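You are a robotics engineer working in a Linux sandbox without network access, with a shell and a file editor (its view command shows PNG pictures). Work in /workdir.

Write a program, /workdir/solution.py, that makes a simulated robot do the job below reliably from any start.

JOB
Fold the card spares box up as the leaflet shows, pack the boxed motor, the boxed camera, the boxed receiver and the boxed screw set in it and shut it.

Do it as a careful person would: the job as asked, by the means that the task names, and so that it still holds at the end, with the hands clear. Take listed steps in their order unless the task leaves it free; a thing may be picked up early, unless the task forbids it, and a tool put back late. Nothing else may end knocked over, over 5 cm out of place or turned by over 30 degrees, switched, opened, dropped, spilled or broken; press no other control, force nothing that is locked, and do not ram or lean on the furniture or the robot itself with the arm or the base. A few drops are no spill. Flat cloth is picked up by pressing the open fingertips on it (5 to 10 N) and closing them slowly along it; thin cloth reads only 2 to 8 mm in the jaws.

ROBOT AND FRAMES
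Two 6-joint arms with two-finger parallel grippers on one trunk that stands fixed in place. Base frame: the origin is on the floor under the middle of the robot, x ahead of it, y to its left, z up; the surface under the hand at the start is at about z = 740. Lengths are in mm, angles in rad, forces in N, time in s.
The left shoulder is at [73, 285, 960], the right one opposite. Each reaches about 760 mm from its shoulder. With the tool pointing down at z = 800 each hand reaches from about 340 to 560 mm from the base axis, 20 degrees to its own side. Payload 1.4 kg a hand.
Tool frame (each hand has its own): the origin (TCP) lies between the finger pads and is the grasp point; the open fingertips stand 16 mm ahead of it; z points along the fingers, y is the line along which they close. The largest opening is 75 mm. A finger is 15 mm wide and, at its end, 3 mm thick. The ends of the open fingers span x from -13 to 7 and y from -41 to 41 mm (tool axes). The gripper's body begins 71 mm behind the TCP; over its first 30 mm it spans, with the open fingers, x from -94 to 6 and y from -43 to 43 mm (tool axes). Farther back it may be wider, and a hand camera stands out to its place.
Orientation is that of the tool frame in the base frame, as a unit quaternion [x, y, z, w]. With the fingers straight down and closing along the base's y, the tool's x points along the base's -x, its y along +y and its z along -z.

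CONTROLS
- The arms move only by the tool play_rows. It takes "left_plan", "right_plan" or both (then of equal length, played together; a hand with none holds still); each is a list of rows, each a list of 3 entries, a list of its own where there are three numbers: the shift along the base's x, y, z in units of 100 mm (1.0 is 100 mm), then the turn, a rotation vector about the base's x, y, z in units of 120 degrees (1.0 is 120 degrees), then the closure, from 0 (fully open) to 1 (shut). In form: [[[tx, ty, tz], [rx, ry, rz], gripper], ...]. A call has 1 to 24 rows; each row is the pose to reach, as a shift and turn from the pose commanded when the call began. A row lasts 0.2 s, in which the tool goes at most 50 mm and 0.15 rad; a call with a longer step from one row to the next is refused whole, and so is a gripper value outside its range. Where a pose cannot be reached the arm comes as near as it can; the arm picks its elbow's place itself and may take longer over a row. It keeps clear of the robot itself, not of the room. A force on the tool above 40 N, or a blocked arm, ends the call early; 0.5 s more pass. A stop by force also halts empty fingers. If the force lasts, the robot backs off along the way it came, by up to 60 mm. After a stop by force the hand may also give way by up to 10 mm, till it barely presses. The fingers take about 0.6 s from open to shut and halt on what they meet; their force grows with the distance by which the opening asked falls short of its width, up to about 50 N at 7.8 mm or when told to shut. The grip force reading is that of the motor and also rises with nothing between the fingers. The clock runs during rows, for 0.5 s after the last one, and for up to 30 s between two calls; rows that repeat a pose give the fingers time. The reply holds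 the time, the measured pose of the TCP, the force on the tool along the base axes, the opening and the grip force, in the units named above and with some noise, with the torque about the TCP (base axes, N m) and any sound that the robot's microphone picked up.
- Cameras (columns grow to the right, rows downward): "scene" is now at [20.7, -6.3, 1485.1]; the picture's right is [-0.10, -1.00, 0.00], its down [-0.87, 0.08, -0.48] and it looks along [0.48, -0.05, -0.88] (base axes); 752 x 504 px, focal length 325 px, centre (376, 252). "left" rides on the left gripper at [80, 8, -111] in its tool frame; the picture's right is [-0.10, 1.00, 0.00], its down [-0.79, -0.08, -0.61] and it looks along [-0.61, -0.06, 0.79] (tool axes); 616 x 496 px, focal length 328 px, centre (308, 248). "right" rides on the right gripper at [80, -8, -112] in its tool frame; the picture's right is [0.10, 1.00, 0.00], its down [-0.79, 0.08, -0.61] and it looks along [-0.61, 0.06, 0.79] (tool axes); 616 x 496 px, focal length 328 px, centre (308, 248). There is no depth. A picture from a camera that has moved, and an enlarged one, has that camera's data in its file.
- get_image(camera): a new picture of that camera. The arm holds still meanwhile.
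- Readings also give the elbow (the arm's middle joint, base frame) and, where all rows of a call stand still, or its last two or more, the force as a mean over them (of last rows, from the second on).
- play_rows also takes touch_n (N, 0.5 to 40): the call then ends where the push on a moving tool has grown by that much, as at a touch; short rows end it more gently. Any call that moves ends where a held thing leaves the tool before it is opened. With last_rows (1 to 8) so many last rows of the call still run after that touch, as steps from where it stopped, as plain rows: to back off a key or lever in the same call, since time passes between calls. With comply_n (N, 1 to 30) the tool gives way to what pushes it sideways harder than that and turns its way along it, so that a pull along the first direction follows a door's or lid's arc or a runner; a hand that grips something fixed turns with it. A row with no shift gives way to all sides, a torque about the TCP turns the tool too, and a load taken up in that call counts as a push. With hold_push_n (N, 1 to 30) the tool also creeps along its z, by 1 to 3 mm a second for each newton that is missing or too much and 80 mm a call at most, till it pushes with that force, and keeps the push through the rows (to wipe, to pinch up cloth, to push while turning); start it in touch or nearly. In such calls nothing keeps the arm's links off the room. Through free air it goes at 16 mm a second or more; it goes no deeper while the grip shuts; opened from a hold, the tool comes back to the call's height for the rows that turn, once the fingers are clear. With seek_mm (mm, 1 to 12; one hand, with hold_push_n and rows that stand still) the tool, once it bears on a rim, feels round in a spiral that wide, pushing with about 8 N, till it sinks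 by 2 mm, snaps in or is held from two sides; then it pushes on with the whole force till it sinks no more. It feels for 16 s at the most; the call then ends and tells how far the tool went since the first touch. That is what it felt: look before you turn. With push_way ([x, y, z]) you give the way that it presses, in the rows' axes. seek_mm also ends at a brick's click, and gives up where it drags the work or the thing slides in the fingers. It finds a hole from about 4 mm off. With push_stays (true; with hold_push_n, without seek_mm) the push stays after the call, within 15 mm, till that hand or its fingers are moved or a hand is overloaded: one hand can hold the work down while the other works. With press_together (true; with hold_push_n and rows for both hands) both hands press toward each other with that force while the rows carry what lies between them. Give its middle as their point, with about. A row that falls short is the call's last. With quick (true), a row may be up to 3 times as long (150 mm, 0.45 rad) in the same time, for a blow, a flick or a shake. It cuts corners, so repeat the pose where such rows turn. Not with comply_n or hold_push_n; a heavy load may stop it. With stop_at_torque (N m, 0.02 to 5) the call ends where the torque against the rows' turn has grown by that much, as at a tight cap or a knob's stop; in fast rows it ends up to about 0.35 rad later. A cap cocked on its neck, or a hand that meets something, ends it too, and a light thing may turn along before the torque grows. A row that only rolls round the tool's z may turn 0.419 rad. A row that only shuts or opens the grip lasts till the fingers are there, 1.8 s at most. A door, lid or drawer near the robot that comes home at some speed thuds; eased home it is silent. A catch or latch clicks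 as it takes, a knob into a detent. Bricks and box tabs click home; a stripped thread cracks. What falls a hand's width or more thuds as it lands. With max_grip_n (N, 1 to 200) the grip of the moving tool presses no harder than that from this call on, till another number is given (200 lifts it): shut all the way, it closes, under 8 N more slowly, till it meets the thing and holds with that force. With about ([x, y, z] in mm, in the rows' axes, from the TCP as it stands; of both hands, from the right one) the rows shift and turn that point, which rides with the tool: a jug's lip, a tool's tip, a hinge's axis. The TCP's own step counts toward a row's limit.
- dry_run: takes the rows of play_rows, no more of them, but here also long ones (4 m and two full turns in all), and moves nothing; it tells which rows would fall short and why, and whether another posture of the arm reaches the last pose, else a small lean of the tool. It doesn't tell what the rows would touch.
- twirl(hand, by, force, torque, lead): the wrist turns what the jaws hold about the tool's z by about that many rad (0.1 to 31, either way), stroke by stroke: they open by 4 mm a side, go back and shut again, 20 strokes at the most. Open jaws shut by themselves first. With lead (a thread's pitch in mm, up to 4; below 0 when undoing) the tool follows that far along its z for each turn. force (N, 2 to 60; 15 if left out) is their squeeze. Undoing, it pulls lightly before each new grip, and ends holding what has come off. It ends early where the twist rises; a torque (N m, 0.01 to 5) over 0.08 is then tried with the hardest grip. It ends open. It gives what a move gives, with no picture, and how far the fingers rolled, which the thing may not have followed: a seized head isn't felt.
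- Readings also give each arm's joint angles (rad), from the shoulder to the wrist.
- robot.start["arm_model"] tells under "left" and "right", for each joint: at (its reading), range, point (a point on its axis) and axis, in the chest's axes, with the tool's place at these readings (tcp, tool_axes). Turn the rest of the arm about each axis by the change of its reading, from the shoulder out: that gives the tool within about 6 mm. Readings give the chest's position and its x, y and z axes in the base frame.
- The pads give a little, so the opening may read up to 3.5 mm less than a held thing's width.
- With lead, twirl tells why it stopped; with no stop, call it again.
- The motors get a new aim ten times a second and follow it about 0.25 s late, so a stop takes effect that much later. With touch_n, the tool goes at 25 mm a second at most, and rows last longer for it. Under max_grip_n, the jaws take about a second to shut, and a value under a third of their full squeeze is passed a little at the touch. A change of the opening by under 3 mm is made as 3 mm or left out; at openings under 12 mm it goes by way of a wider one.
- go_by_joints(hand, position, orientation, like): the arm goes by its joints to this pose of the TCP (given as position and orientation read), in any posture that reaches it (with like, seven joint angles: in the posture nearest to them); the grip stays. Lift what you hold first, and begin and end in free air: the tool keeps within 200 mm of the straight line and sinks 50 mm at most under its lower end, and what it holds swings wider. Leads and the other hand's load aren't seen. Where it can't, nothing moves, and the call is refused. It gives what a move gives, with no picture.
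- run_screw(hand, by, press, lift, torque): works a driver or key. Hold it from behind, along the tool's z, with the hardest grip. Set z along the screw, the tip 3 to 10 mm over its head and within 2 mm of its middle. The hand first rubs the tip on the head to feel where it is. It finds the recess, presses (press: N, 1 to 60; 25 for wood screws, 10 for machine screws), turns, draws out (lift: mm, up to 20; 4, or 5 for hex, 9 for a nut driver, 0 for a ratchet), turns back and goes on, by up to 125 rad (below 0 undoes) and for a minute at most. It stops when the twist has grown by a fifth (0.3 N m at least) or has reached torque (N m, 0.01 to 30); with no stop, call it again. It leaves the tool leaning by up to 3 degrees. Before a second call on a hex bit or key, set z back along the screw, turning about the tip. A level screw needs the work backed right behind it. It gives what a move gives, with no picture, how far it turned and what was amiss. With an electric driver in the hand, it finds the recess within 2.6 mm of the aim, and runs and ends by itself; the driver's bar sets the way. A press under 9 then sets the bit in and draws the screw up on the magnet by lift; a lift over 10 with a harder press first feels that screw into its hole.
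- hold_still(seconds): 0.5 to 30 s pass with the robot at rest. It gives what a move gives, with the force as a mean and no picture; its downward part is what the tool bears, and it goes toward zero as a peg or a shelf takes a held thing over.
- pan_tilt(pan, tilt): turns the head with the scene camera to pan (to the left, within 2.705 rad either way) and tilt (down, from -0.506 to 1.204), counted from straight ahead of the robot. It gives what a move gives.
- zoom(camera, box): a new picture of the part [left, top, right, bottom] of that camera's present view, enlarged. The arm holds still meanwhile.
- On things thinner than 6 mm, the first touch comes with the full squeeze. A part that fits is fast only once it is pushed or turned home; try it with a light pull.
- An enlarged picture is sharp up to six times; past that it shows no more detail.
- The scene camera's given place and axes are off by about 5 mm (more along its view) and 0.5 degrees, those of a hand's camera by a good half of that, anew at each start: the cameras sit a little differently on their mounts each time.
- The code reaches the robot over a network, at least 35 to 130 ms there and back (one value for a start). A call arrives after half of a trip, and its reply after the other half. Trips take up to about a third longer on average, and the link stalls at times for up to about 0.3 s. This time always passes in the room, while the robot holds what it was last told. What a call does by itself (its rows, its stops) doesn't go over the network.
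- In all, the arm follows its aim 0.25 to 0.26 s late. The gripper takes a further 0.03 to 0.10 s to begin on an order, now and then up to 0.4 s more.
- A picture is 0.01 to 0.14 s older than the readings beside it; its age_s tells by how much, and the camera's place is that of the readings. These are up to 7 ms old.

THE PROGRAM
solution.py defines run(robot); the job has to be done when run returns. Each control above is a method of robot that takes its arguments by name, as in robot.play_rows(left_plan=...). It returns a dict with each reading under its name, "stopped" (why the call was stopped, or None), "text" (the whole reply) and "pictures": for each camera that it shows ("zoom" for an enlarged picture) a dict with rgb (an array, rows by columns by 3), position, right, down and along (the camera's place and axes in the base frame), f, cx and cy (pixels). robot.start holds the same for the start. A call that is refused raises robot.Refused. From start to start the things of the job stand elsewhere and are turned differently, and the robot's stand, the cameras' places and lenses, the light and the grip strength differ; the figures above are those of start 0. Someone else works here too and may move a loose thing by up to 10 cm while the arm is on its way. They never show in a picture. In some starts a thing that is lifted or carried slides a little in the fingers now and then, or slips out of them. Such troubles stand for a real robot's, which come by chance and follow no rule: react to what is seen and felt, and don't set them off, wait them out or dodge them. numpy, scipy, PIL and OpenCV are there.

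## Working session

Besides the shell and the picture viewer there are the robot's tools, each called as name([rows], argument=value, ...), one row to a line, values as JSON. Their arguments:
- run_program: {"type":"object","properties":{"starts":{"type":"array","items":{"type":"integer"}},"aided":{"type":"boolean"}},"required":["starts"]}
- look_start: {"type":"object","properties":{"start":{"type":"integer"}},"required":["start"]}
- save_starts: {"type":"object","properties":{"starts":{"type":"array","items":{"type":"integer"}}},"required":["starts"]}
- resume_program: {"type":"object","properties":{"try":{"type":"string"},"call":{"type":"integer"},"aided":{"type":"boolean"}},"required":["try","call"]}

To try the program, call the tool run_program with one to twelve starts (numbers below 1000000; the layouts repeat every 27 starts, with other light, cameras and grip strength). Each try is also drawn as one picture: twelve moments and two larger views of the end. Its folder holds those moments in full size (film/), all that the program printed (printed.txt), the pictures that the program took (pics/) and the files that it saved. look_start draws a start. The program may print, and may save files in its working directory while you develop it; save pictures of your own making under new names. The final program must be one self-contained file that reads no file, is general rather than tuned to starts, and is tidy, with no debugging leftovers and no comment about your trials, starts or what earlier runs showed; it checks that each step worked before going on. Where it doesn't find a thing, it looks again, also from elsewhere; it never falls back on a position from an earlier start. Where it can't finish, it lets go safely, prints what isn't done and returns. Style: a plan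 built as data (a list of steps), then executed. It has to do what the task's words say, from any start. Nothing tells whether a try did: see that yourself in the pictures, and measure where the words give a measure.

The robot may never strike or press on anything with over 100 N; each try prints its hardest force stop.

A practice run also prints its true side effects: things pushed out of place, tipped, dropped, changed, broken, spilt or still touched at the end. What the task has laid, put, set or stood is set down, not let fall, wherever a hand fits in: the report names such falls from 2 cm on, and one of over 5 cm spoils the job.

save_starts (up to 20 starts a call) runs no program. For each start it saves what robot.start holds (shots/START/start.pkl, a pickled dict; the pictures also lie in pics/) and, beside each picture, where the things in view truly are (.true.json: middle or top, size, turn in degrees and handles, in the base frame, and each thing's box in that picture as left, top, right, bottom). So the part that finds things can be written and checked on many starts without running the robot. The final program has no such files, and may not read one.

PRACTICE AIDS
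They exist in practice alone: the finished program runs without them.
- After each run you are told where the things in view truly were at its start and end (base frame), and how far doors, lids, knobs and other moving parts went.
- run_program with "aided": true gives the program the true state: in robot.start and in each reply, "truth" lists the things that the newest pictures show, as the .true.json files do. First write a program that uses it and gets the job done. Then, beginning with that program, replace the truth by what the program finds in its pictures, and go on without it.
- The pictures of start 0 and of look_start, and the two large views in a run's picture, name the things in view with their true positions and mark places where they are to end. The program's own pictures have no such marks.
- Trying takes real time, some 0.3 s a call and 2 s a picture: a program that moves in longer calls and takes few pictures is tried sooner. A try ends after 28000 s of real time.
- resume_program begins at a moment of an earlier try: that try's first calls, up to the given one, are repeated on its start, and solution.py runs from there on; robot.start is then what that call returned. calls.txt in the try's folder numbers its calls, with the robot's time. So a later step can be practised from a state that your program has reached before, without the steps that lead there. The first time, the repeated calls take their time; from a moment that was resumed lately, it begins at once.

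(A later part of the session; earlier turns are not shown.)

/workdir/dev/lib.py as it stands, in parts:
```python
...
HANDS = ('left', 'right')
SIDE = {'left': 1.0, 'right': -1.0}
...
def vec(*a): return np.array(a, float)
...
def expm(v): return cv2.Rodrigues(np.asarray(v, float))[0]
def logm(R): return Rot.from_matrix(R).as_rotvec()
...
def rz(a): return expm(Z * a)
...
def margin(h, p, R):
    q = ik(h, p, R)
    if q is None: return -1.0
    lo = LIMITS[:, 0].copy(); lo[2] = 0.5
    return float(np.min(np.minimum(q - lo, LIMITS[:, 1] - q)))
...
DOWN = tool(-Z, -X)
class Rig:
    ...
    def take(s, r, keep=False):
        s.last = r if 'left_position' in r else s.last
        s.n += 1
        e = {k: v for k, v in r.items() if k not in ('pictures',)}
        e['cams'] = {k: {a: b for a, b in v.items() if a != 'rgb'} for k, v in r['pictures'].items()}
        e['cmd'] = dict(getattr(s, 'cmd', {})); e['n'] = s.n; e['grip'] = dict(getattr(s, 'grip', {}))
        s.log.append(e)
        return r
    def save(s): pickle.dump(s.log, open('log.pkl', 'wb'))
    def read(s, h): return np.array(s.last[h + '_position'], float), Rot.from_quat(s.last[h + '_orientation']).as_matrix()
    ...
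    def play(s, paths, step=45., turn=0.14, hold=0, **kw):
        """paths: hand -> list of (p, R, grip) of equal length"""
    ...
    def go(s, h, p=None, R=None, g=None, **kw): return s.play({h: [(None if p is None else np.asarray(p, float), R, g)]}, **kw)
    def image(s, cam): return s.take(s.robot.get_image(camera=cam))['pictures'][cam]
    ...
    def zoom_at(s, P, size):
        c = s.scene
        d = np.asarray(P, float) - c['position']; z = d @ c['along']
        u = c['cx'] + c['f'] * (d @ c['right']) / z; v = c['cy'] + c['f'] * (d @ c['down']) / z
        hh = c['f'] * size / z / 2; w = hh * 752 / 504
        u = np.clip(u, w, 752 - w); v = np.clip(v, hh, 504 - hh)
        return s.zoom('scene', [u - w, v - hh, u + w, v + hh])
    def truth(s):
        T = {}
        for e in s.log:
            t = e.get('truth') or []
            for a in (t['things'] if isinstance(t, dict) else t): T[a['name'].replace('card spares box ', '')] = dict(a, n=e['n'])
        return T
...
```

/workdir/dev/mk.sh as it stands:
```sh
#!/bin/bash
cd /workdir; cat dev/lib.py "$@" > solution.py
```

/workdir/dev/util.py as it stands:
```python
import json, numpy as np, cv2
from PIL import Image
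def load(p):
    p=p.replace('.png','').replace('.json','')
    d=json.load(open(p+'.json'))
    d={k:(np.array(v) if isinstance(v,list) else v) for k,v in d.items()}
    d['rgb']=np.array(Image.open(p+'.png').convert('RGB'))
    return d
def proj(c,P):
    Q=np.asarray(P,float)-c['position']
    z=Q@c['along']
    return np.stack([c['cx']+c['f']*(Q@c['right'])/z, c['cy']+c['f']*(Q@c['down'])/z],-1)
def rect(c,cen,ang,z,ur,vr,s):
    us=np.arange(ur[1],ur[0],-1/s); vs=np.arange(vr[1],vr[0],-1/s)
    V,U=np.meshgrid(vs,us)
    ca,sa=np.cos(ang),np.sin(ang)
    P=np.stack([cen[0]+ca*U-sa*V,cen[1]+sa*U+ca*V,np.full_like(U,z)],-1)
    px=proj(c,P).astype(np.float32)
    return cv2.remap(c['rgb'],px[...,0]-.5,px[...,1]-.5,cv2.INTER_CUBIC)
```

```bash
cd /workdir; cat > dev/m.py <<'EOF'
#!/usr/bin/env python3
"""montage: m.py RUN cols width names..."""
import sys, glob
from PIL import Image, ImageDraw
run=sorted(glob.glob('/workdir/runs/%s*'%('' if sys.argv[1]=='last' else sys.argv[1])),key=lambda p:int(p.split('/')[-1].split('_')[0]))[-1]
cols=int(sys.argv[2]); w=int(sys.argv[3]); fs=[]
for n in sys.argv[4:] or ['*']:
    if n.startswith('f'): fs+=sorted(glob.glob(run+'/film/%s*.png'%n[1:]))
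    elif '-' in n and n[0].isdigit():
        a,b=map(int,n.split('-')); fs+=[f for f in sorted(glob.glob(run+'/pics/*.png')) if a<=int(f.split('/')[-1].split('_')[0])<=b]
    elif n.isdigit(): fs+=sorted(glob.glob(run+'/pics/%03d_*.png'%int(n)))
    elif n.startswith('/'): fs+=sorted(glob.glob(run+n))
    else: fs+=[f for f in sorted(glob.glob(run+'/pics/*%s*.png'%n)) if '/000_' not in f]
ims=[Image.open(f).convert('RGB') for f in fs]
h=int(w*min(i.height/i.width for i in ims))
W=Image.new('RGB',(w*cols,h*((len(ims)+cols-1)//cols)))
for k,(f,i) in enumerate(zip(fs,ims)):
    s=min(w/i.width,h/i.height); i=i.resize((int(i.width*s),int(i.height*s)),Image.LANCZOS)
    d=ImageDraw.Draw(i); t=f.split('/')[-1][:-4]; d.rectangle([0,0,6*len(t)+4,12],fill='black'); d.text((2,0),t,fill='yellow')
    W.paste(i,((k%cols)*w,(k//cols)*h))
W.save('/workdir/pics/m.png'); print(run,len(ims),W.size)
EOF
chmod +x dev/m.py; dev/m.py last 3 560
```

```text
/workdir/runs/004_start0 9 (1680, 1125)
```

View /workdir/pics/m.png

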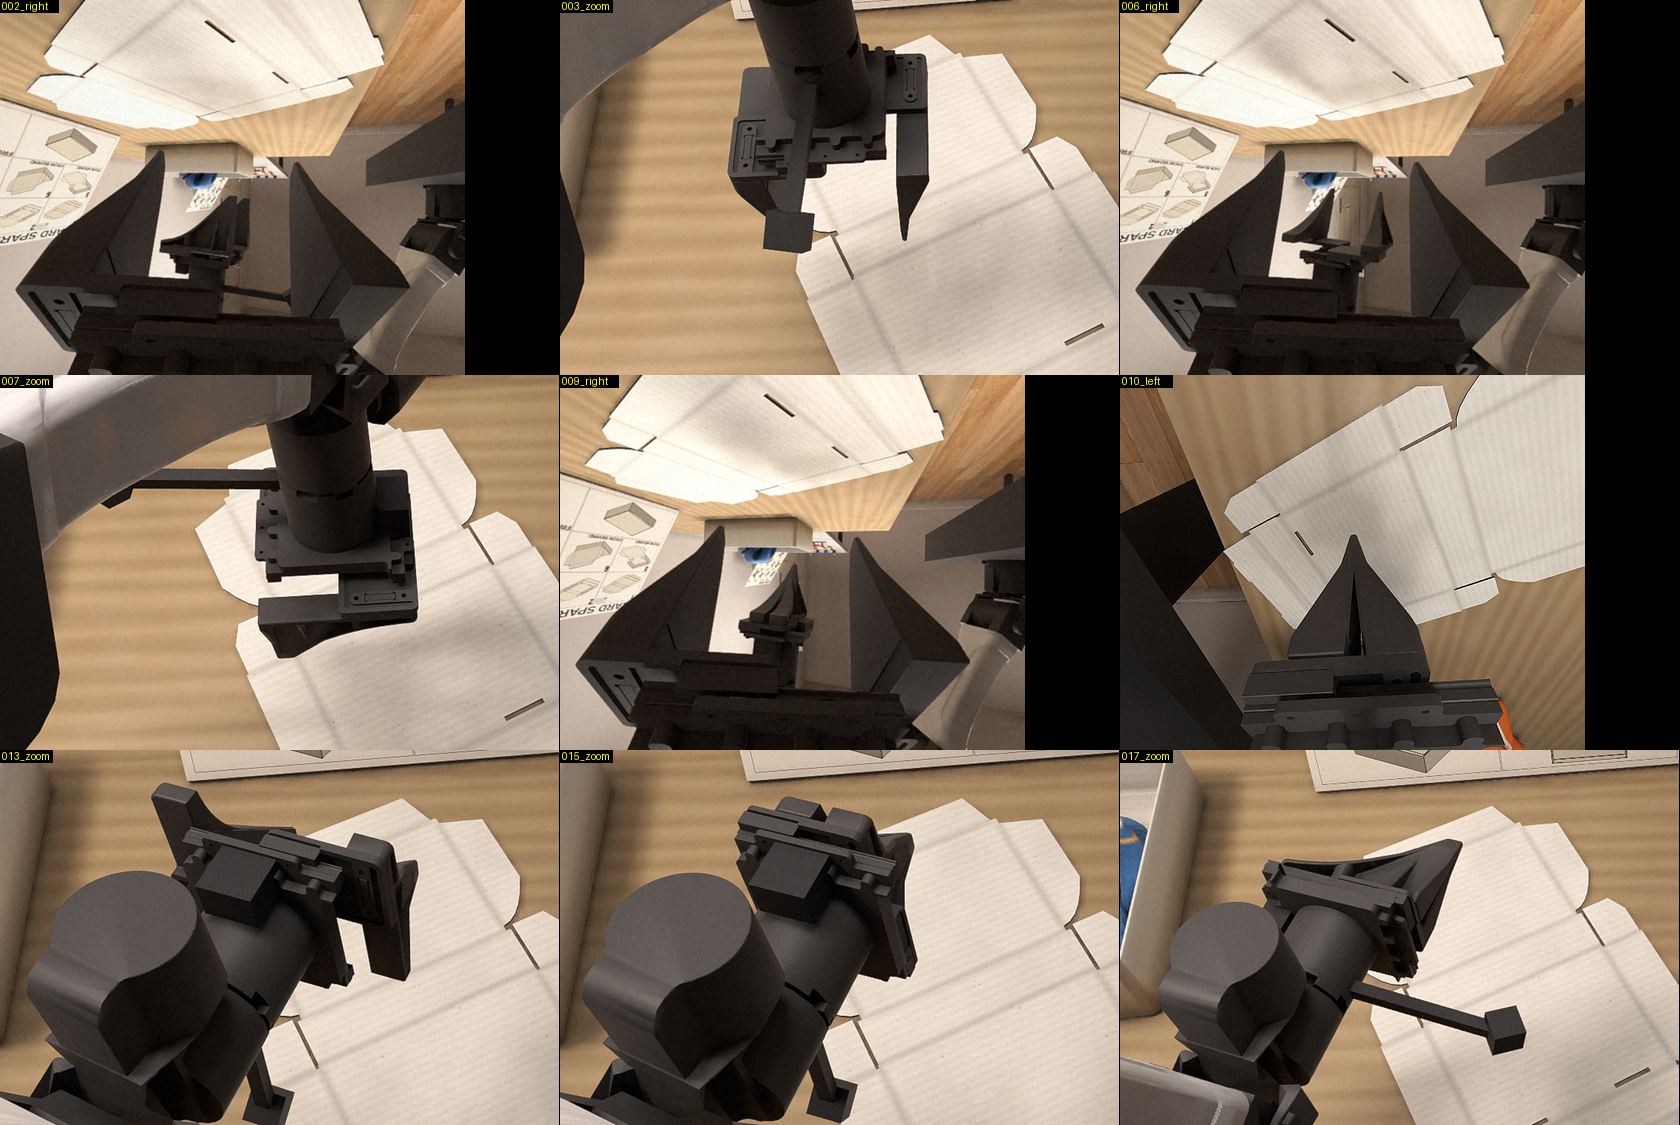

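```bash
cd /workdir
cat > dev/e2.py <<'EOF'
def poses(h, c, n, rng):
    out = []
    while len(out) < n:
        p = c + vec(rng.uniform(-90, 120), rng.uniform(-110, 110), rng.uniform(45, 130))
        R = expm(vec(*rng.uniform(-.75, .75, 2), 0)) @ rz(rng.uniform(-2.2, 2.2)) @ DOWN
        cam = p + R @ vec(80, 0, -111); al = R @ vec(-.61, 0, .79)
        hit = cam + al * (741 - cam[2]) / al[2]
        if margin(h, p, R) < .15 or al[2] > -.5 or np.linalg.norm(hit - c) > 110 or cam[2] < 830: continue
        if out:
            w = logm(R @ out[-1][1].T)
            if min(margin(h, out[-1][0] * (1 - t) + p * t, expm(w * t) @ out[-1][1]) for t in np.linspace(0, 1, 12)) < .1: continue
        elif np.linalg.norm(logm(R @ DOWN.T)) > .8: continue
        out.append((p, R))
    return out
def run(robot):
    g = Rig(robot); g.scene = robot.start['pictures']['scene']
    park = {h: vec(280, 340 * SIDE[h], 1000) for h in HANDS}
    g.play({h: [(park[h], DOWN, 1)] for h in HANDS})
    c = np.array(g.truth()['card spares box']['centre'])
    g.zoom_at(c + vec(40, 0, 0), 520)
    rng = np.random.default_rng(int(c[0]))
    for h in HANDS:
        P = poses(h, c, 14, rng)
        for p, R in P:
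            g.go(h, p, R, hold=2); g.image(h)
        for d in (X, -X, Y, -Y, Z, -Z):
            g.play({h: [(p + 25 * d, R, 1), (p, R, 1)]}, step=10, hold=2); g.image(h)
        for d in (X, -X, Y, -Y, Z, -Z):
            g.play({h: [(p, expm(d * .15) @ R, 1), (p, R, 1)]}, turn=.06, hold=2); g.image(h)
        g.go(h, p + 120 * Z)
        g.take(robot.go_by_joints(hand=h, position=park[h].tolist(), orientation=Rot.from_matrix(DOWN).as_quat().tolist()))
        g.cmd[h] = (park[h], DOWN)
    g.save()
EOF
dev/mk.sh dev/e2.py
```

```text
(no output)
```

run_program(starts=[1,14,25], aided=true)

```text
start 1: the program ran to its end; ended at 136 s after 110 calls; force stops 0; side effects: none; picture: runs/005_start1/film.png
truly, at the start (base frame, mm): card spares box middle [364.0, 94.0, 741.0], turned -83.0 degrees; boxed motor middle [292.0, -143.0, 759.0], turned -96.0 degrees; card spares box inside top [366.0, 94.0, 743.0], turned -83.0 degrees; boxed camera middle [289.0, -233.0, 758.0], turned -88.0 degrees; boxed receiver middle [384.0, -148.0, 754.0], turned -96.0 degrees; boxed screw set middle [381.0, -238.0, 755.0], turned -88.0 degrees; card spares box right front ear middle [277.0, -36.0, 741.0], turned to -0.0 degrees (shut 90.0, open 0.0); card spares box front wall middle [266.0, 82.0, 741.0], turned to -0.0 degrees (shut 90.0, open 0.0); card spares box wall top middle [240.0, 79.0, 741.0], turned to -0.0 degrees (shut 90.0, open 0.0); card spares box inner wall middle [215.0, 76.0, 741.0], turned to 0.0 degrees (shut 90.0, open 0.0); card spares box right side middle [378.0, -24.0, 741.0], turned to 0.0 degrees (shut 90.0, open 0.0); card spares box left front ear middle [249.0, 200.0, 741.0], turned to -0.0 degrees (shut 90.0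, open 0.0); order tray middle [337.0, -191.0, 745.0], turned -92.0 degrees; card spares box left side middle [350.0, 212.0, 741.0], turned to 0.0 degrees (shut 90.0, open 0.0); card spares box right back ear middle [476.0, -12.0, 741.0], turned to 0.0 degrees (shut 90.0, open 0.0); card spares box back wall middle [463.0, 106.0, 741.0], turned to -0.0 degrees (shut 90.0, open 0.0)
truly, at the end (base frame, mm): card spares box middle [364.0, 93.0, 742.0], turned -83.0 degrees; boxed motor middle [292.0, -143.0, 759.0], turned -96.0 degrees; card spares box inside top [366.0, 93.0, 743.0], turned -83.0 degrees; boxed camera middle [289.0, -233.0, 758.0], turned -88.0 degrees; boxed receiver middle [384.0, -148.0, 754.0], turned -96.0 degrees; boxed screw set middle [381.0, -238.0, 755.0], turned -88.0 degrees; card spares box left front ear middle [249.0, 199.0, 742.0], turned to 0.0 degrees (shut 90.0, open 0.0); card spares box left side middle [350.0, 211.0, 742.0], turned to 0.0 degrees (shut 90.0, open 0.0); order tray middle [337.0, -191.0, 745.0], turned -92.0 degrees; card spares box left back ear middle [448.0, 223.0, 742.0], turned to 0.1 degrees (shut 90.0, open 0.0); landing pad middle [557.0, -363.0, 764.0], its own corners [[566.0, -369.0, 741.0], [483.0, -275.0, 750.0], [546.0, -312.0, 830.0], [661.0, -477.0, 741.0]], 19% lying open; card spares box front wall middle [265.0, 81.0, 742.0], turned to 0.0 degrees (shut 90.0, open 0.0); card spares box wall top middle [240.0, 78.0, 742.0], turned to 0.0 degrees (shut 90.0, open 0.0); card spares box inner wall middle [214.0, 75.0, 742.0], turned to 0.0 degrees (shut 90.0, open 0.0); card spares box left lid wing middle [545.0, 225.0, 742.0], turned to 0.0 degrees (shut 90.0, open 0.0); card spares box back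 wall middle [462.0, 105.0, 742.0], turned to 0.0 degrees (shut 90.0, open 0.0)
truly, parts that move: card spares box right front ear turns from 90 (shut) to 0 (open) degrees: -0 at the start, -0 to -0 on the way, -0 at the end; card spares box front wall turns from 90 (shut) to 0 (open) degrees: -0 at the start, -0 to -0 on the way, 0 at the end; card spares box wall top turns from 90 (shut) to 0 (open) degrees: -0 at the start, -0 to -0 on the way, 0 at the end; card spares box inner wall turns from 90 (shut) to 0 (open) degrees: 0 at the start, 0 to 0 on the way, 0 at the end; card spares box right side turns from 90 (shut) to 0 (open) degrees: 0 at the start, 0 to 0 on the way, 0 at the end; card spares box left front ear turns from 90 (shut) to 0 (open) degrees: -0 at the start, -0 to -0 on the way, 0 at the end; card spares box left side turns from 90 (shut) to 0 (open) degrees: 0 at the start, 0 to 0 on the way, 0 at the end; card spares box right back ear turns from 90 (shut) to 0 (open) degrees: 0 at the start, 0 to 0 on the way, 0 at the end
  # 89 right hand out of reach, approached as far as the arm can: row 3 (row 3: the arm can't take that pose from this posture; short by 5.0 mm and 0.0 rad)
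  # 93 right hand out of reach, approached as far as the arm can: row 3 (row 3: the arm can't take that pose from this posture; short by 9.0 mm and 0.0 rad)
  # 99 right hand out of reach, approached as far as the arm can: row 2 (row 2: the arm can't take that pose from this posture; short by 2.0 mm and 0.087 rad)
  # 101 right hand out of reach, approached as far as the arm can: row 2 (row 2: the arm can't take that pose from this posture; short by 2.0 mm and 0.07 rad)
  # 107 right hand out of reach, approached as far as the arm can: row 2 (row 2: the arm can't take that pose from this posture; short by 2.0 mm and 0.087 rad)
  # 109 right hand out of reach, approached as far as the arm can: row 1 (row 1: the arm can't take that pose from this posture; short by 20.0 mm and 0.0 rad)

start 14: the program ran to its end; ended at 151 s after 112 calls; force stops 0; side effects: none; picture: runs/005_start14/film.png
truly, at the start (base frame, mm): card spares box middle [431.0, 114.0, 741.0], turned -85.0 degrees; boxed motor middle [316.0, -97.0, 759.0], turned -92.0 degrees; card spares box inside top [433.0, 114.0, 743.0], turned -85.0 degrees; boxed camera middle [319.0, -187.0, 758.0], turned -85.0 degrees; boxed receiver middle [408.0, -96.0, 754.0], turned -92.0 degrees; boxed screw set middle [411.0, -186.0, 755.0], turned -85.0 degrees; order tray middle [364.0, -141.0, 745.0], turned -89.0 degrees; card spares box right front ear middle [340.0, -13.0, 741.0], turned to -0.0 degrees (shut 90.0, open 0.0); card spares box wall top middle [306.0, 104.0, 741.0], turned to -0.0 degrees (shut 90.0, open 0.0); card spares box front wall middle [332.0, 106.0, 741.0], turned to -0.0 degrees (shut 90.0, open 0.0); card spares box inner wall middle [281.0, 101.0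, 741.0], turned to 0.0 degrees (shut 90.0, open 0.0); card spares box left front ear middle [320.0, 224.0, 741.0], turned to -0.0 degrees (shut 90.0, open 0.0); card spares box right side middle [441.0, -5.0, 741.0], turned to 0.0 degrees (shut 90.0, open 0.0); card spares box left side middle [421.0, 233.0, 741.0], turned to 0.0 degrees (shut 90.0, open 0.0); card spares box right back ear middle [539.0, 4.0, 741.0], turned to 0.0 degrees (shut 90.0, open 0.0); landing pad middle [607.0, -313.0, 764.0], its own corners [[616.0, -319.0, 741.0], [533.0, -225.0, 750.0], [596.0, -262.0, 830.0], [711.0, -427.0, 741.0]], 19% lying open
truly, at the end (base frame, mm): card spares box middle [431.0, 114.0, 741.0], turned -85.0 degrees; boxed motor middle [316.0, -97.0, 759.0], turned -92.0 degrees; card spares box inside top [433.0, 114.0, 743.0], turned -85.0 degrees; boxed camera middle [319.0, -187.0, 758.0], turned -85.0 degrees; boxed receiver middle [408.0, -96.0, 754.0], turned -92.0 degrees; boxed screw set middle [411.0, -186.0, 755.0], turned -85.0 degrees; card spares box left front ear middle [320.0, 224.0, 741.0], turned to -0.0 degrees (shut 90.0, open 0.0); card spares box left side middle [421.0, 233.0, 741.0], turned to 0.0 degrees (shut 90.0, open 0.0); order tray middle [364.0, -141.0, 745.0], turned -89.0 degrees; card spares box wall top middle [306.0, 104.0, 741.0], turned to -0.0 degrees (shut 90.0, open 0.0); card spares box inner wall middle [281.0, 101.0, 741.0], turned to 0.0 degrees (shut 90.0, open 0.0); card spares box front wall middle [332.0, 106.0, 741.0], turned to -0.0 degrees (shut 90.0, open 0.0); card spares box left back ear middle [519.0, 241.0, 741.0], turned to 0.0 degrees (shut 90.0, open 0.0); landing pad middle [607.0, -313.0, 764.0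], its own corners [[616.0, -319.0, 741.0], [533.0, -225.0, 750.0], [596.0, -262.0, 830.0], [711.0, -427.0, 741.0]], 19% lying open; card spares box back wall middle [530.0, 123.0, 741.0], turned to -0.0 degrees (shut 90.0, open 0.0); card spares box right front ear middle [340.0, -13.0, 741.0], turned to -0.0 degrees (shut 90.0, open 0.0)
truly, parts that move: card spares box right front ear turns from 90 (shut) to 0 (open) degrees: -0 at the start, -0 to -0 on the way, -0 at the end; card spares box wall top turns from 90 (shut) to 0 (open) degrees: -0 at the start, -0 to -0 on the way, -0 at the end; card spares box front wall turns from 90 (shut) to 0 (open) degrees: -0 at the start, -0 to -0 on the way, -0 at the end; card spares box inner wall turns from 90 (shut) to 0 (open) degrees: 0 at the start, 0 to 0 on the way, 0 at the end; card spares box left front ear turns from 90 (shut) to 0 (open) degrees: -0 at the start, -0 to -0 on the way, -0 at the end; card spares box right side turns from 90 (shut) to 0 (open) degrees: 0 at the start, 0 to 0 on the way, 0 at the end; card spares box left side turns from 90 (shut) to 0 (open) degrees: 0 at the start, 0 to 0 on the way, 0 at the end; card spares box right back ear turns from 90 (shut) to 0 (open) degrees: 0 at the start, 0 to 0 on the way, 0 at the end
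  # 47 left hand out of reach, approached as far as the arm can: row 3 (row 3: joint 4 at its end (1 is at the shoulder); short by 1.0 mm and 0.052 rad)
  # 53 left hand out of reach, approached as far as the arm can: row 2 (row 2: joint 4 at its end (1 is at the shoulder); short by 2.0 mm and 0.07 rad)
  # 55 left hand out of reach, approached as far as the arm can: row 1 (row 1: joint 4 at its end (1 is at the shoulder); short by 30.0 mm and 0.0 rad)
  # 111 right hand out of reach, approached as far as the arm can: row 2 (row 2: joint 4 at its end (1 is at the shoulder); short by 11.0 mm and 0.0 rad)

start 25: the program ran to its end; ended at 140 s after 110 calls; force stops 0; side effects: none; picture: runs/005_start25/film.png
truly, at the start (base frame, mm): card spares box middle [390.0, 115.0, 741.0], turned -105.0 degrees; boxed motor middle [301.0, -103.0, 759.0], turned -93.0 degrees; card spares box inside top [391.0, 115.0, 743.0], turned -105.0 degrees; boxed camera middle [302.0, -193.0, 758.0], turned -86.0 degrees; boxed receiver middle [393.0, -104.0, 754.0], turned -93.0 degrees; boxed screw set middle [394.0, -194.0, 755.0], turned -86.0 degrees; card spares box right front ear middle [261.0, 26.0, 741.0], turned to -0.0 degrees (shut 90.0, open 0.0); card spares box front wall middle [294.0, 140.0, 741.0], turned to -0.0 degrees (shut 90.0, open 0.0); card spares box wall top middle [269.0, 147.0, 741.0], turned to -0.0 degrees (shut 90.0, open 0.0); card spares box right side middle [360.0, 0.0, 741.0], turned to 0.0 degrees (shut 90.0, open 0.0); card spares box inner wall middle [244.0, 153.0, 741.0], turned to 0.0 degrees (shut 90.0, open 0.0); order tray middle [348.0, -148.0, 745.0], turned -89.0 degrees; card spares box right back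 ear middle [455.0, -25.0, 741.0], turned to 0.0 degrees (shut 90.0, open 0.0); card spares box left front ear middle [321.0, 256.0, 741.0], turned to -0.0 degrees (shut 90.0, open 0.0); card spares box back wall middle [486.0, 90.0, 741.0], turned to -0.0 degrees (shut 90.0, open 0.0); card spares box left side middle [420.0, 231.0, 741.0], turned to 0.0 degrees (shut 90.0, open 0.0)
truly, at the end (base frame, mm): card spares box middle [390.0, 115.0, 741.0], turned -105.0 degrees; boxed motor middle [301.0, -103.0, 759.0], turned -93.0 degrees; card spares box inside top [391.0, 115.0, 743.0], turned -105.0 degrees; boxed camera middle [302.0, -193.0, 758.0], turned -86.0 degrees; boxed receiver middle [393.0, -104.0, 754.0], turned -93.0 degrees; boxed screw set middle [394.0, -194.0, 755.0], turned -86.0 degrees; card spares box left front ear middle [321.0, 256.0, 741.0], turned to -0.0 degrees (shut 90.0, open 0.0); card spares box left side middle [420.0, 231.0, 741.0], turned to 0.0 degrees (shut 90.0, open 0.0); card spares box inner wall middle [244.0, 153.0, 741.0], turned to 0.0 degrees (shut 90.0, open 0.0); card spares box wall top middle [269.0, 147.0, 741.0], turned to -0.0 degrees (shut 90.0, open 0.0); card spares box front wall middle [294.0, 140.0, 741.0], turned to -0.0 degrees (shut 90.0, open 0.0); order tray middle [348.0, -148.0, 745.0], turned -89.0 degrees; landing pad middle [557.0, -313.0, 764.0], its own corners [[566.0, -319.0, 741.0], [483.0, -225.0, 750.0], [546.0, -262.0, 830.0], [661.0, -427.0, 741.0]], 19% lying open; card spares box left back ear middle [515.0, 206.0, 741.0], turned to 0.0 degrees (shut 90.0, open 0.0); card spares box right front ear middle [261.0, 26.0, 741.0], turned to -0.0 degrees (shut 90.0, open 0.0); card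 spares box back wall middle [486.0, 90.0, 741.0], turned to -0.0 degrees (shut 90.0, open 0.0)
truly, parts that move: card spares box right front ear turns from 90 (shut) to 0 (open) degrees: -0 at the start, -0 to -0 on the way, -0 at the end; card spares box front wall turns from 90 (shut) to 0 (open) degrees: -0 at the start, -0 to -0 on the way, -0 at the end; card spares box wall top turns from 90 (shut) to 0 (open) degrees: -0 at the start, -0 to -0 on the way, -0 at the end; card spares box right side turns from 90 (shut) to 0 (open) degrees: 0 at the start, 0 to 0 on the way, 0 at the end; card spares box inner wall turns from 90 (shut) to 0 (open) degrees: 0 at the start, 0 to 0 on the way, 0 at the end; card spares box right back ear turns from 90 (shut) to 0 (open) degrees: 0 at the start, 0 to 0 on the way, 0 at the end; card spares box left front ear turns from 90 (shut) to 0 (open) degrees: -0 at the start, -0 to -0 on the way, -0 at the end; card spares box back wall turns from 90 (shut) to 0 (open) degrees: -0 at the start, -0 to -0 on the way, -0 at the end
```

```bash
cd /workdir; ls runs/005_start1; cat >> dev/util.py <<'EOF'
import glob, pickle
HALF=[(303,0),(303,76),(265.5,87.3),(265.5,93.2),(259,93.2),(245,129.8),(169.3,129.8),(152,119.5),(140,110),(131,99),(128,93.2),(122.7,93.2),(122.7,97.3),(73.3,97.3),(73.3,100.2),(126,100.2),(126,131),(107,140.5),(73.3,140.5),(73.3,142),(-73.3,142),(-73.3,140.5),(-112.5,140.5),(-132.6,130.5),(-132.6,100.2),(-73.3,100.2),(-73.3,98.3),(-123,98.3),(-123,94.3),(-172.5,91.3),(-172.5,71),(-175.3,69.5),(-175.3,37.5),(-172.5,36),(-172.5,0)]
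OUT=np.array(HALF+[(u,-v) for u,v in HALF[-2:0:-1]],float)
def runlog(run):
    run=sorted(glob.glob('/workdir/runs/%s*'%run))[-1] if not run.startswith('/') else run
    log=pickle.load(open(run+'/log.pkl','rb'))
    fs=sorted([f for f in glob.glob(run+'/pics/*.png') if '/000_' not in f],key=lambda f:int(f.split('/')[-1].split('_')[0]))
    k=0
    for e in log[1:]:
        if e['cams'] and k<len(fs): e['file']=fs[k]; k+=1
    return log
PIV={'inner wall':(-128.6,0),'wall top':(-121.7,0),'front wall':(-76.5,0),'left front ear':(-73.3,119.8),'right front ear':(-73.3,-119.8),'left side':(0,96.5),'right side':(0,-96.5),'back wall':(76.5,0),'left back ear':(73.2,119.8),'right back ear':(73.2,-119.8)}
def truepose(e):
    t=e['truth']; t=t['things'] if isinstance(t,dict) else t
    A=[];B=[]
    for a in t:
        n=a['name'].replace('card spares box ','')
        if n in PIV: A.append(PIV[n]); B.append(a['pivot'][:2])
    A=np.array(A)@[1,1j];B=np.array(B)@[1,1j]
    r=np.sum((B-B.mean())*np.conj(A-A.mean())); r/=abs(r); c=B.mean()-r*A.mean()
    return np.array([c.real,c.imag]),np.angle(r)
EOF
cat > dev/a1.py <<'EOF'
import sys; sys.path.insert(0,'/workdir/dev')
from util import *; from lib import *
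from scipy.ndimage import map_coordinates
def samples(poly,step=3,trim=1.5):
    P=[];T=[];I=[]
    for k,(a,b) in enumerate(zip(poly,np.roll(poly,-1,0))):
        L=np.linalg.norm(b-a)
        if L<8: continue
        for t in np.linspace(trim,L-trim,int(L/step)): P.append(a+(b-a)*t/L); T.append((b-a)/L); I.append(k)
    return np.array(P),np.array(T),np.array(I)
SP,ST,SI=samples(OUT); SN=np.stack([ST[:,1],-ST[:,0]],1)
slit=(np.abs(np.abs(SP[:,1])-99)<2.5)&(np.abs(ST[:,0])>.99)
def pnp(c,cen,ang,z=742.7):
    Rz=rz(ang); P=np.c_[SP,np.zeros(len(SP))]@Rz.T+[*cen,z]; N=np.c_[SN,np.zeros(len(SP))]@Rz.T; T=np.c_[ST,np.zeros(len(SP))]@Rz.T
    c=dict(c); im=c['rgb'].astype(np.float32); B=np.log(im[...,2]+15)
    dark=cv2.dilate(cv2.morphologyEx((cv2.blur(im.max(2),(3,3))<75).astype(np.uint8),cv2.MORPH_OPEN,np.ones((6,6))),np.ones((11,11)))
    for W in [45,35,25,15,10,6,4,3,3]:
        Bs=cv2.GaussianBlur(B if W>6 else im[...,2],(0,0),2.5 if W>6 else .7)
        p=proj(c,P); t=proj(c,P+T)-p; n=np.stack([t[:,1],-t[:,0]],1); n/=np.linalg.norm(n,axis=1)[:,None]; n*=np.sign(np.sum(n*(proj(c,P+N)-p),1))[:,None]
        s=np.arange(-W,W+.1,.5); q=p[:,None]+n[:,None]*s[None,:,None]
        pr=map_coordinates(Bs,[q[...,1]-.5,q[...,0]-.5],order=1,mode='nearest'); dk=map_coordinates(dark,[q[...,1],q[...,0]],order=0,cval=1)
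        gr=-np.gradient(pr,axis=1)*(1-dk); k=np.clip(gr.argmax(1),1,len(s)-2); i=np.arange(len(k))
        a,b,cc=gr[i,k-1],gr[i,k],gr[i,k+1]; d=s[k]+.5*np.clip(.5*(a-cc)/(a-2*b+cc-1e-9),-1,1)
        ok=(b>(.015 if W>6 else 5))&(a>0)&(cc>0)&((P-c['position'])@c['along']>30)&(b>=a)&(b>=cc)
        if W>6: ok&=~slit
        def mv(x):
            D=expm(x[:3]); return dict(c,position=c['position']+x[3:],right=D@c['right'],down=D@c['down'],along=D@c['along'])
        eps=np.array([1e-4]*3+[.01]*3); J=np.stack([np.sum((proj(mv(np.eye(6)[j]*eps[j]),P)-p)*n,1)/eps[j] for j in range(6)],1)[ok]; dd=d[ok]
        x=np.zeros(6); pri=np.diag([1]*3+[(1 if W>20 else .001)]*3)
        for sc in np.geomspace(W/2,max(W/15,.4),8):
            w=1/(1+((dd-J@x)/sc)**2)**1.5; H=J.T@(J*w[:,None])+pri; x=np.linalg.solve(H,J.T@(w*dd))
        c=mv(x)
    res=dd-J@x; mm=res/np.sum(n*(proj(c,P+N)-proj(c,P)),1)[ok]
    return c,ok.sum(),np.median(np.abs(res)),np.sqrt(np.diag(np.linalg.inv(H)))[3:].max(),(SI[ok],mm)
if __name__=='__main__':
  data={}; E=[]
  for run in ['005_start1','005_start14','005_start25']:
    log=runlog('/workdir/runs/'+run); cen,ang=truepose(log[0])
    for e in log:
        if 'file' not in e: continue
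        c=load(e['file']); h=list(e['cams'])[0]
        f,n,r,sd,ed=pnp(c,cen,ang)
        D=np.array([f['right'],f['down'],f['along']]).T@np.array([c['right'],c['down'],c['along']])
        if r<.5: E.append(ed)
        if h=='zoom':
            p=np.array([*cen,742]); print(run,h,n,r,np.degrees(logm(D)),f['position']-c['position'],f['position']+D@(p-c['position'])-p); continue
        p=np.array(e[h+'_position']); R=Rot.from_quat(e[h+'_orientation']).as_matrix(); dp=f['position']+D@(p-c['position'])-p
        q=np.delete(e[h+'_joint angles'],2)
        data.setdefault((run,h),[]).append(dict(q=q,p=p,R=R,D=D,dp=dp,n=n,r=r,sd=sd,cmd=e['cmd'][h],c=c['position']))
        if run=='005_start25': print(h[0],n,'%.2f %.1f'%(r,sd),'rot',np.degrees(logm(D)),'tool',np.degrees(R.T@logm(D)),'dp',dp,'lag',p-e['cmd'][h][0],np.degrees(logm(R@e['cmd'][h][1].T)))
  pickle.dump(data,open('/workdir/dev/cal.pkl','wb'))
  I=np.concatenate([e[0] for e in E]);M=np.concatenate([e[1] for e in E])
  print([(OUT[k].tolist(),round(float(np.median(M[I==k])),1),round(float(np.median(M[I==len(OUT)-1-k])),1)) for k in np.unique(I) if k<len(HALF)-1])
EOF
python3 dev/a1.py
```

```text
calls.txt
film
film.png
log.pkl
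pics
printed.txt
solution.py
005_start1 zoom 587 0.16007376993787134 [-0.9  0.1 -0.2] [ 0.4 -5.4  4.2] [ -1.1 -18.1   2.1]Traceback (most recent call last):
  File "/workdir/dev/a1.py", line 47, in <module>
    p=np.array(e[h+'_position']); R=Rot.from_quat(e[h+'_orientation']).as_matrix(); dp=f['position']+D@(p-c['position'])-p
               ~^^^^^^^^^^^^^^^
KeyError: 'left_position'
```

```bash
cd /workdir; python3 - <<'EOF'
s=open('dev/util.py').read()
s=s.replace("    k=0\n    for e in log[1:]:\n","    k=0\n    for a,e in zip(log,log[1:]):\n        for key in a:\n            if key.startswith(('left_','right_')): e.setdefault(key,a[key])\n")
open('dev/util.py','w').write(s)
EOF
python3 dev/a1.py
```

```text
005_start1 zoom 587 0.16007376993787134 [-0.9  0.1 -0.2] [ 0.4 -5.4  4.2] [ -1.1 -18.1   2.1]
005_start14 zoom 618 0.18055235846546727 [-0.5  0.1  0.1] [-5.1  6.6 -0.5] [-6.6  0.6 -2.1]
005_start25 zoom 618 0.16109983316909884 [ 0.1 -0.1 -0.1] [-1.3  1.8 -2.6] [-0.3  2.8 -1.9]
l 382 0.27 0.4 rot [-2.6 -1.5 -0.1] tool [ 2.6 -0.7  1.3] dp [2.2 5.2 4.2] lag [-0.4  5.2  2.6] [ 1.  -0.6 -0.4]
l 233 0.23 0.8 rot [-2.6  1.1 -0.8] tool [2.7 0.4 1.1] dp [2.1 5.9 1.5] lag [-1.1 -1.   5.8] [-1.1 -0.7 -0.7]
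l 235 0.19 1.1 rot [-3.3 -1.   0.5] tool [1.  2.9 1.6] dp [2.3 1.2 8.3] lag [-5.3  1.5 -7.5] [ 0.3  1.6 -1.6]
l 318 0.16 0.3 rot [-1.6  2.5 -1.3] tool [-0.4  2.9  1.3] dp [-6.3  4.4  0.8] lag [-3.6  0.4 -8. ] [0.3 1.7 0.5]
l 298 0.19 0.7 rot [-1.9  1.  -1.9] tool [ 0.8 -2.4  1.4] dp [ 2.  -0.9  1. ] lag [ 4.3 -1.8  0. ] [ 0.4 -0.6  0.7]
l 249 0.24 0.9 rot [-2.   0.4 -1.8] tool [ 0.2 -2.4  1.3] dp [ 2.6 -0.9  3. ] lag [1.9 0.4 4.2] [ 0.6 -0.4  0.6]
l 263 0.22 1.0 rot [-2.3  2.3 -0.3] tool [ 1.8 -2.5  1. ] dp [ 2.6  1.7 -2.8] lag [-0.5  0.4  1.1] [-1.5 -0.2 -0.4]
l 499 0.21 0.4 rot [-0.3  3.5 -0.6] tool [ 2.7 -1.5  1.8] dp [ 2.1  4.4 -4.9] lag [-0.7  1.4 -7.1] [ 1.   2.5 -0.1]
l 196 0.16 1.1 rot [-1.9  1.7 -1.8] tool [2.4 1.2 1.7] dp [-1.4  3.6  1.1] lag [1.7 0.6 3.3] [ 0.6 -0.2 -0.9]
l 237 0.14 1.3 rot [-2.8  2.   0.5] tool [ 2.8 -1.7  1. ] dp [ 3.1  1.9 -1.7] lag [-1.6  0.6  1.1] [-0.7 -0.7  1.4]
l 193 0.09 2.0 rot [-0.4  1.1 -3. ] tool [ 1.1 -2.3  1.8] dp [ 2.3  0.6 -0.5] lag [ 1.4 -3.7  6.3] [-0.1 -0.5  0.5]
l 320 0.22 0.5 rot [-2.4  2.4  0.1] tool [ 3.1 -0.2  1.4] dp [ 0.6  3.1 -0.7] lag [ 1.1 -0.6  4.3] [-0.5 -0.8 -1. ]
l 288 0.19 0.5 rot [-0.4  3.3 -0.7] tool [ 2.4 -1.9  1.6] dp [ 2.2  3.9 -5.3] lag [-1.8  2.9 -8.8] [0.3 1.4 1.3]
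l 246 0.17 0.5 rot [-2.5  0.2 -0.8] tool [ 2.3 -0.3  1.3] dp [1.7 3.8 2.4] lag [ 0.7  1.8 -1.2] [ 1.  -0.3 -1.2]
l 251 0.18 0.4 rot [-2.6  0.2 -0.4] tool [ 2.4 -0.4  1. ] dp [2.7 5.4 2. ] lag [ 0.3  5.  -6.4] [ 1.1  0.7 -0.6]
l 281 0.19 0.5 rot [-2.6  0.1 -0.8] tool [ 2.3 -0.4  1.3] dp [2.1 3.7 2.7] lag [-0.8  0.5  0.7] [ 0.5 -1.  -0.2]
l 284 0.19 0.5 rot [-2.6  0.  -0.5] tool [ 2.4 -0.6  1. ] dp [3.  5.6 2.7] lag [-1.6  5.6  1.4] [ 0.6 -0.6 -0.5]
l 269 0.16 0.5 rot [-2.5  0.1 -0.7] tool [ 2.3 -0.3  1.2] dp [2.3 4.1 2.6] lag [ 4.4 -1.8  3.2] [ 0.4 -1.   0.2]
l 273 0.13 0.5 rot [-2.5  0.2 -0.7] tool [ 2.3 -0.2  1.1] dp [1.8 3.8 2.7] lag [ 2.1 -0.9  5.3] [ 0.6 -0.6  0.1]
l 234 0.14 0.4 rot [-2.6  0.1 -0.6] tool [ 2.4 -0.3  1.2] dp [2.1 3.5 1.8] lag [ -5.6   1.7 -10.4] [1.2 1.2 0.1]
l 242 0.16 0.4 rot [-2.5  0.2 -0.6] tool [ 2.3 -0.2  1.1] dp [1.7 3.6 2.1] lag [-2.3  1.2 -5.2] [1.5 1.1 0.1]
l 233 0.15 0.4 rot [-2.7 -0.  -0.3] tool [ 2.4 -0.6  1. ] dp [3.1 5.3 2.1] lag [-4.3  2.8 -7.8] [-0.6  1.5 -0.2]
l 234 0.15 0.4 rot [-2.6  0.1 -0.3] tool [ 2.4 -0.5  1. ] dp [3.1 5.5 2.2] lag [ 0.7  1.3 -3.3] [-0.5  1.5 -0.1]
l 280 0.17 0.5 rot [-2.5  0.1 -0.7] tool [ 2.3 -0.4  1.2] dp [2.3 3.7 2.8] lag [-0.9  1.8  0.3] [ 0.9 -0.7 -0. ]
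l 275 0.17 0.5 rot [-2.6  0.  -0.3] tool [ 2.4 -0.5  0.9] dp [3.  5.4 2.8] lag [0.9 3.4 1.8] [ 0.5 -0.4  1. ]
l 227 0.17 0.4 rot [-2.6  0.1 -0.7] tool [ 2.3 -0.3  1.3] dp [1.8 3.6 2.3] lag [-2.8  0.6 -5.4] [ 0.7  0.8 -1.3]
r 306 0.21 0.7 rot [ 3.9 -7.7 -0.7] tool [-5.4 -6.1 -2.8] dp [-5.7 15.6  8.2] lag [-5.3 -6.9  0.8] [-1.4 -0.1  0.3]
r 267 0.15 0.9 rot [ 4.2 -7.6  0.1] tool [-6.9 -0.9 -5.2] dp [-15.3  12.7  -4.8] lag [ 2.5 -4.7  1.7] [-0.  -1.6  0.4]
r 357 0.25 0.7 rot [ 4.1 -7.4 -0.3] tool [-6.4 -4.3 -3.5] dp [-12.9  13.5  -2.7] lag [-2.6 -2.4  5.6] [-0.3  1.5 -1.2]
r 150 0.28 4.9 rot [-6.5 -2.5  1.7] tool [ 6.3 -3.3 -0.5] dp [17.2 11.4 63.6] lag [1.1 2.7 8.1] [-0.7 -1.2 -0.4]
r 73 0.71 22.0 rot [ 0.5 -4.6 -1.4] tool [-3.1 -3.7  0.6] dp [-64.8  18.6 -28.2] lag [-0.9  2.8  8.3] [ 1.1 -0.5  1. ]
r 74 0.34 4.5 rot [-4.8 -4.8 -0.1] tool [-0.4 -6.7 -0.3] dp [-15.1   8.1   9.9] lag [  4.8   2.7 -11.3] [-0.8 -1.1  0.7]
r 260 0.21 0.5 rot [ 3.6 -7.7 -0.2] tool [-2.8 -7.  -3.8] dp [-10.4  16.9  -0.7] lag [-4.8 -1.4  6.4] [-0.9  0.1 -0.7]
r 189 0.18 0.7 rot [ 3.7 -7.4 -0.2] tool [ 2.3 -6.5 -4.7] dp [-8.6 18.6 -3.6] lag [ -2.6  -5.8 -10.7] [-2.4  1.1 -1. ]
r 232 0.17 1.1 rot [ 3.8 -7.6 -0.2] tool [-6.2  0.4 -5.8] dp [-15.8  12.   -0.4] lag [ -0.8  -5.2 -14.1] [-1.8  0.4  0.6]
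r 137 0.23 2.1 rot [ 2.9 -7.5 -0.7] tool [-5.  -4.4 -4.6] dp [-13.4  16.6  11.1] lag [-6.   2.3  9.7] [ 0.1  1.  -0.1]
r 64 0.52 2.5 rot [-2.6 -2.2 -4.9] tool [ 0.9 -5.4  2.3] dp [-79.5  43.  -35. ] lag [ -8.1  -6.9 -14.3] [-1.   1.3  1.3]
r 228 0.18 0.8 rot [ 3.2 -8.2 -0.5] tool [-4.9 -5.5 -4.9] dp [-7.1 13.6  5.1] lag [11.7  4.2 11.9] [ 0.5 -3.4 -0.9]
r 62 0.45 6.8 rot [-0.9  2.4  1.5] tool [-2.5 -0.2 -1.6] dp [ 3.4 -9.  20.2] lag [ -9.9 -13.5 -24.8] [-3.   3.3 -0.7]
r 52 0.20 28.4 rot [ 2.9 10.   2.2] tool [-8.5 -6.3 -0.4] dp [ 10.7  -3.3 -35.8] lag [ 5.2  0.6 -8.4] [-0.2 -0.5 -1.1]
r 35 0.29 13.8 rot [4.6 5.9 1.5] tool [-3.9 -6.6 -0. ] dp [-39.8  11.2 -54.4] lag [ -0.   -3.7 -10.4] [-1.4  0.9  0.3]
r 49 0.30 29.6 rot [2.8 8.1 2.3] tool [-6.7 -5.7 -0.6] dp [ 14.   -6.1 -20.7] lag [-4.7 -0.5 -0.6] [ 0.2  0.1 -0.3]
r 48 0.19 29.3 rot [3.6 6.5 2.1] tool [-4.9 -5.9 -0.8] dp [  9.7  -8.2 -18.1] lag [ -4.9  -0.6 -10.5] [-1.3  1.2 -0.3]
r 58 0.25 2.1 rot [2.4 2.7 0.9] tool [-1.7 -3.3 -0. ] dp [ 10.9 -11.8  -0.3] lag [ 3.8 -2.2  6.4] [ 0.8 -1.   0.4]
r 64 0.28 7.3 rot [2.5 3.5 0.9] tool [-2.4 -3.7  0.2] dp [ 15.8 -12.1  -1.2] lag [ 5.5  0.5 13.3] [ 0.9 -1.1  0.3]
r 42 0.24 3.6 rot [9.  7.4 2.6] tool [ -3.8 -11.3  -0.2] dp [-46.6  18.3 -70.4] lag [ -1.4  -6.5 -10.1] [-0.8  0.5  0.3]
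r 38 0.34 7.9 rot [1.4 6.7 1. ] tool [-5.8 -3.7  0.3] dp [-28.8  10.1 -46.3] lag [ 0.8 -0.1  4.6] [ 1.3 -0.3  0.3]
r 50 0.23 29.3 rot [3.7 6.8 2.1] tool [-5.1 -6.1 -0.7] dp [  8.2  -7.  -21.7] lag [-2.2 -0.5 -8.4] [-1.6  0.5  0.1]
r 49 0.20 28.9 rot [3.9 5.9 2. ] tool [-4.2 -6.  -0.7] dp [  8.3  -8.8 -20.1] lag [ -2.4  -2.6 -12.1] [-0.9  1.7  0.2]
r 50 0.17 29.5 rot [2.8 8.6 2.3] tool [-7.1 -6.  -0.5] dp [ 15.3  -5.5 -23.8] lag [-1.5 -0.4  1.9] [ 0.1 -0.8  0.3]
r 45 0.27 8.3 rot [ 3.4 10.7  2.2] tool [-8.7 -7.4  0. ] dp [  0.7   0.6 -41.9] lag [-3.2  2.3  2. ] [0.8 0.1 1.3]
r 57 0.30 2.0 rot [2.4 4.3 1.2] tool [-3.3 -3.8 -0.2] dp [ 17.2 -11.9  -0.1] lag [0.3 2.  3.1] [ 0.  -0.4 -0.8]
[([303.0, 0.0], -0.1, 0.0), ([303.0, 76.0], 0.3, 0.3), ([259.0, 93.2], 0.0, -0.0), ([245.0, 129.8], -0.0, -0.0), ([169.3, 129.8], 0.6, 0.7), ([152.0, 119.5], 1.5, 1.6), ([140.0, 110.0], 1.8, 2.0), ([122.7, 97.3], -0.2, -0.1), ([73.3, 100.2], 0.0, 0.0), ([126.0, 100.2], 0.3, 0.1), ([126.0, 131.0], -0.5, -0.6), ([107.0, 140.5], -0.2, -0.1), ([73.3, 142.0], 0.1, 0.1), ([-73.3, 140.5], -0.3, -0.2), ([-112.5, 140.5], -0.2, -0.2), ([-132.6, 130.5], 0.1, 0.1), ([-132.6, 100.2], 0.0, 0.0), ([-73.3, 98.3], 0.1, -0.1), ([-123.0, 94.3], 0.1, 0.1), ([-172.5, 91.3], -0.1, -0.1), ([-175.3, 69.5], 0.1, 0.1), ([-172.5, 36.0], -0.1, -0.1)]
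```

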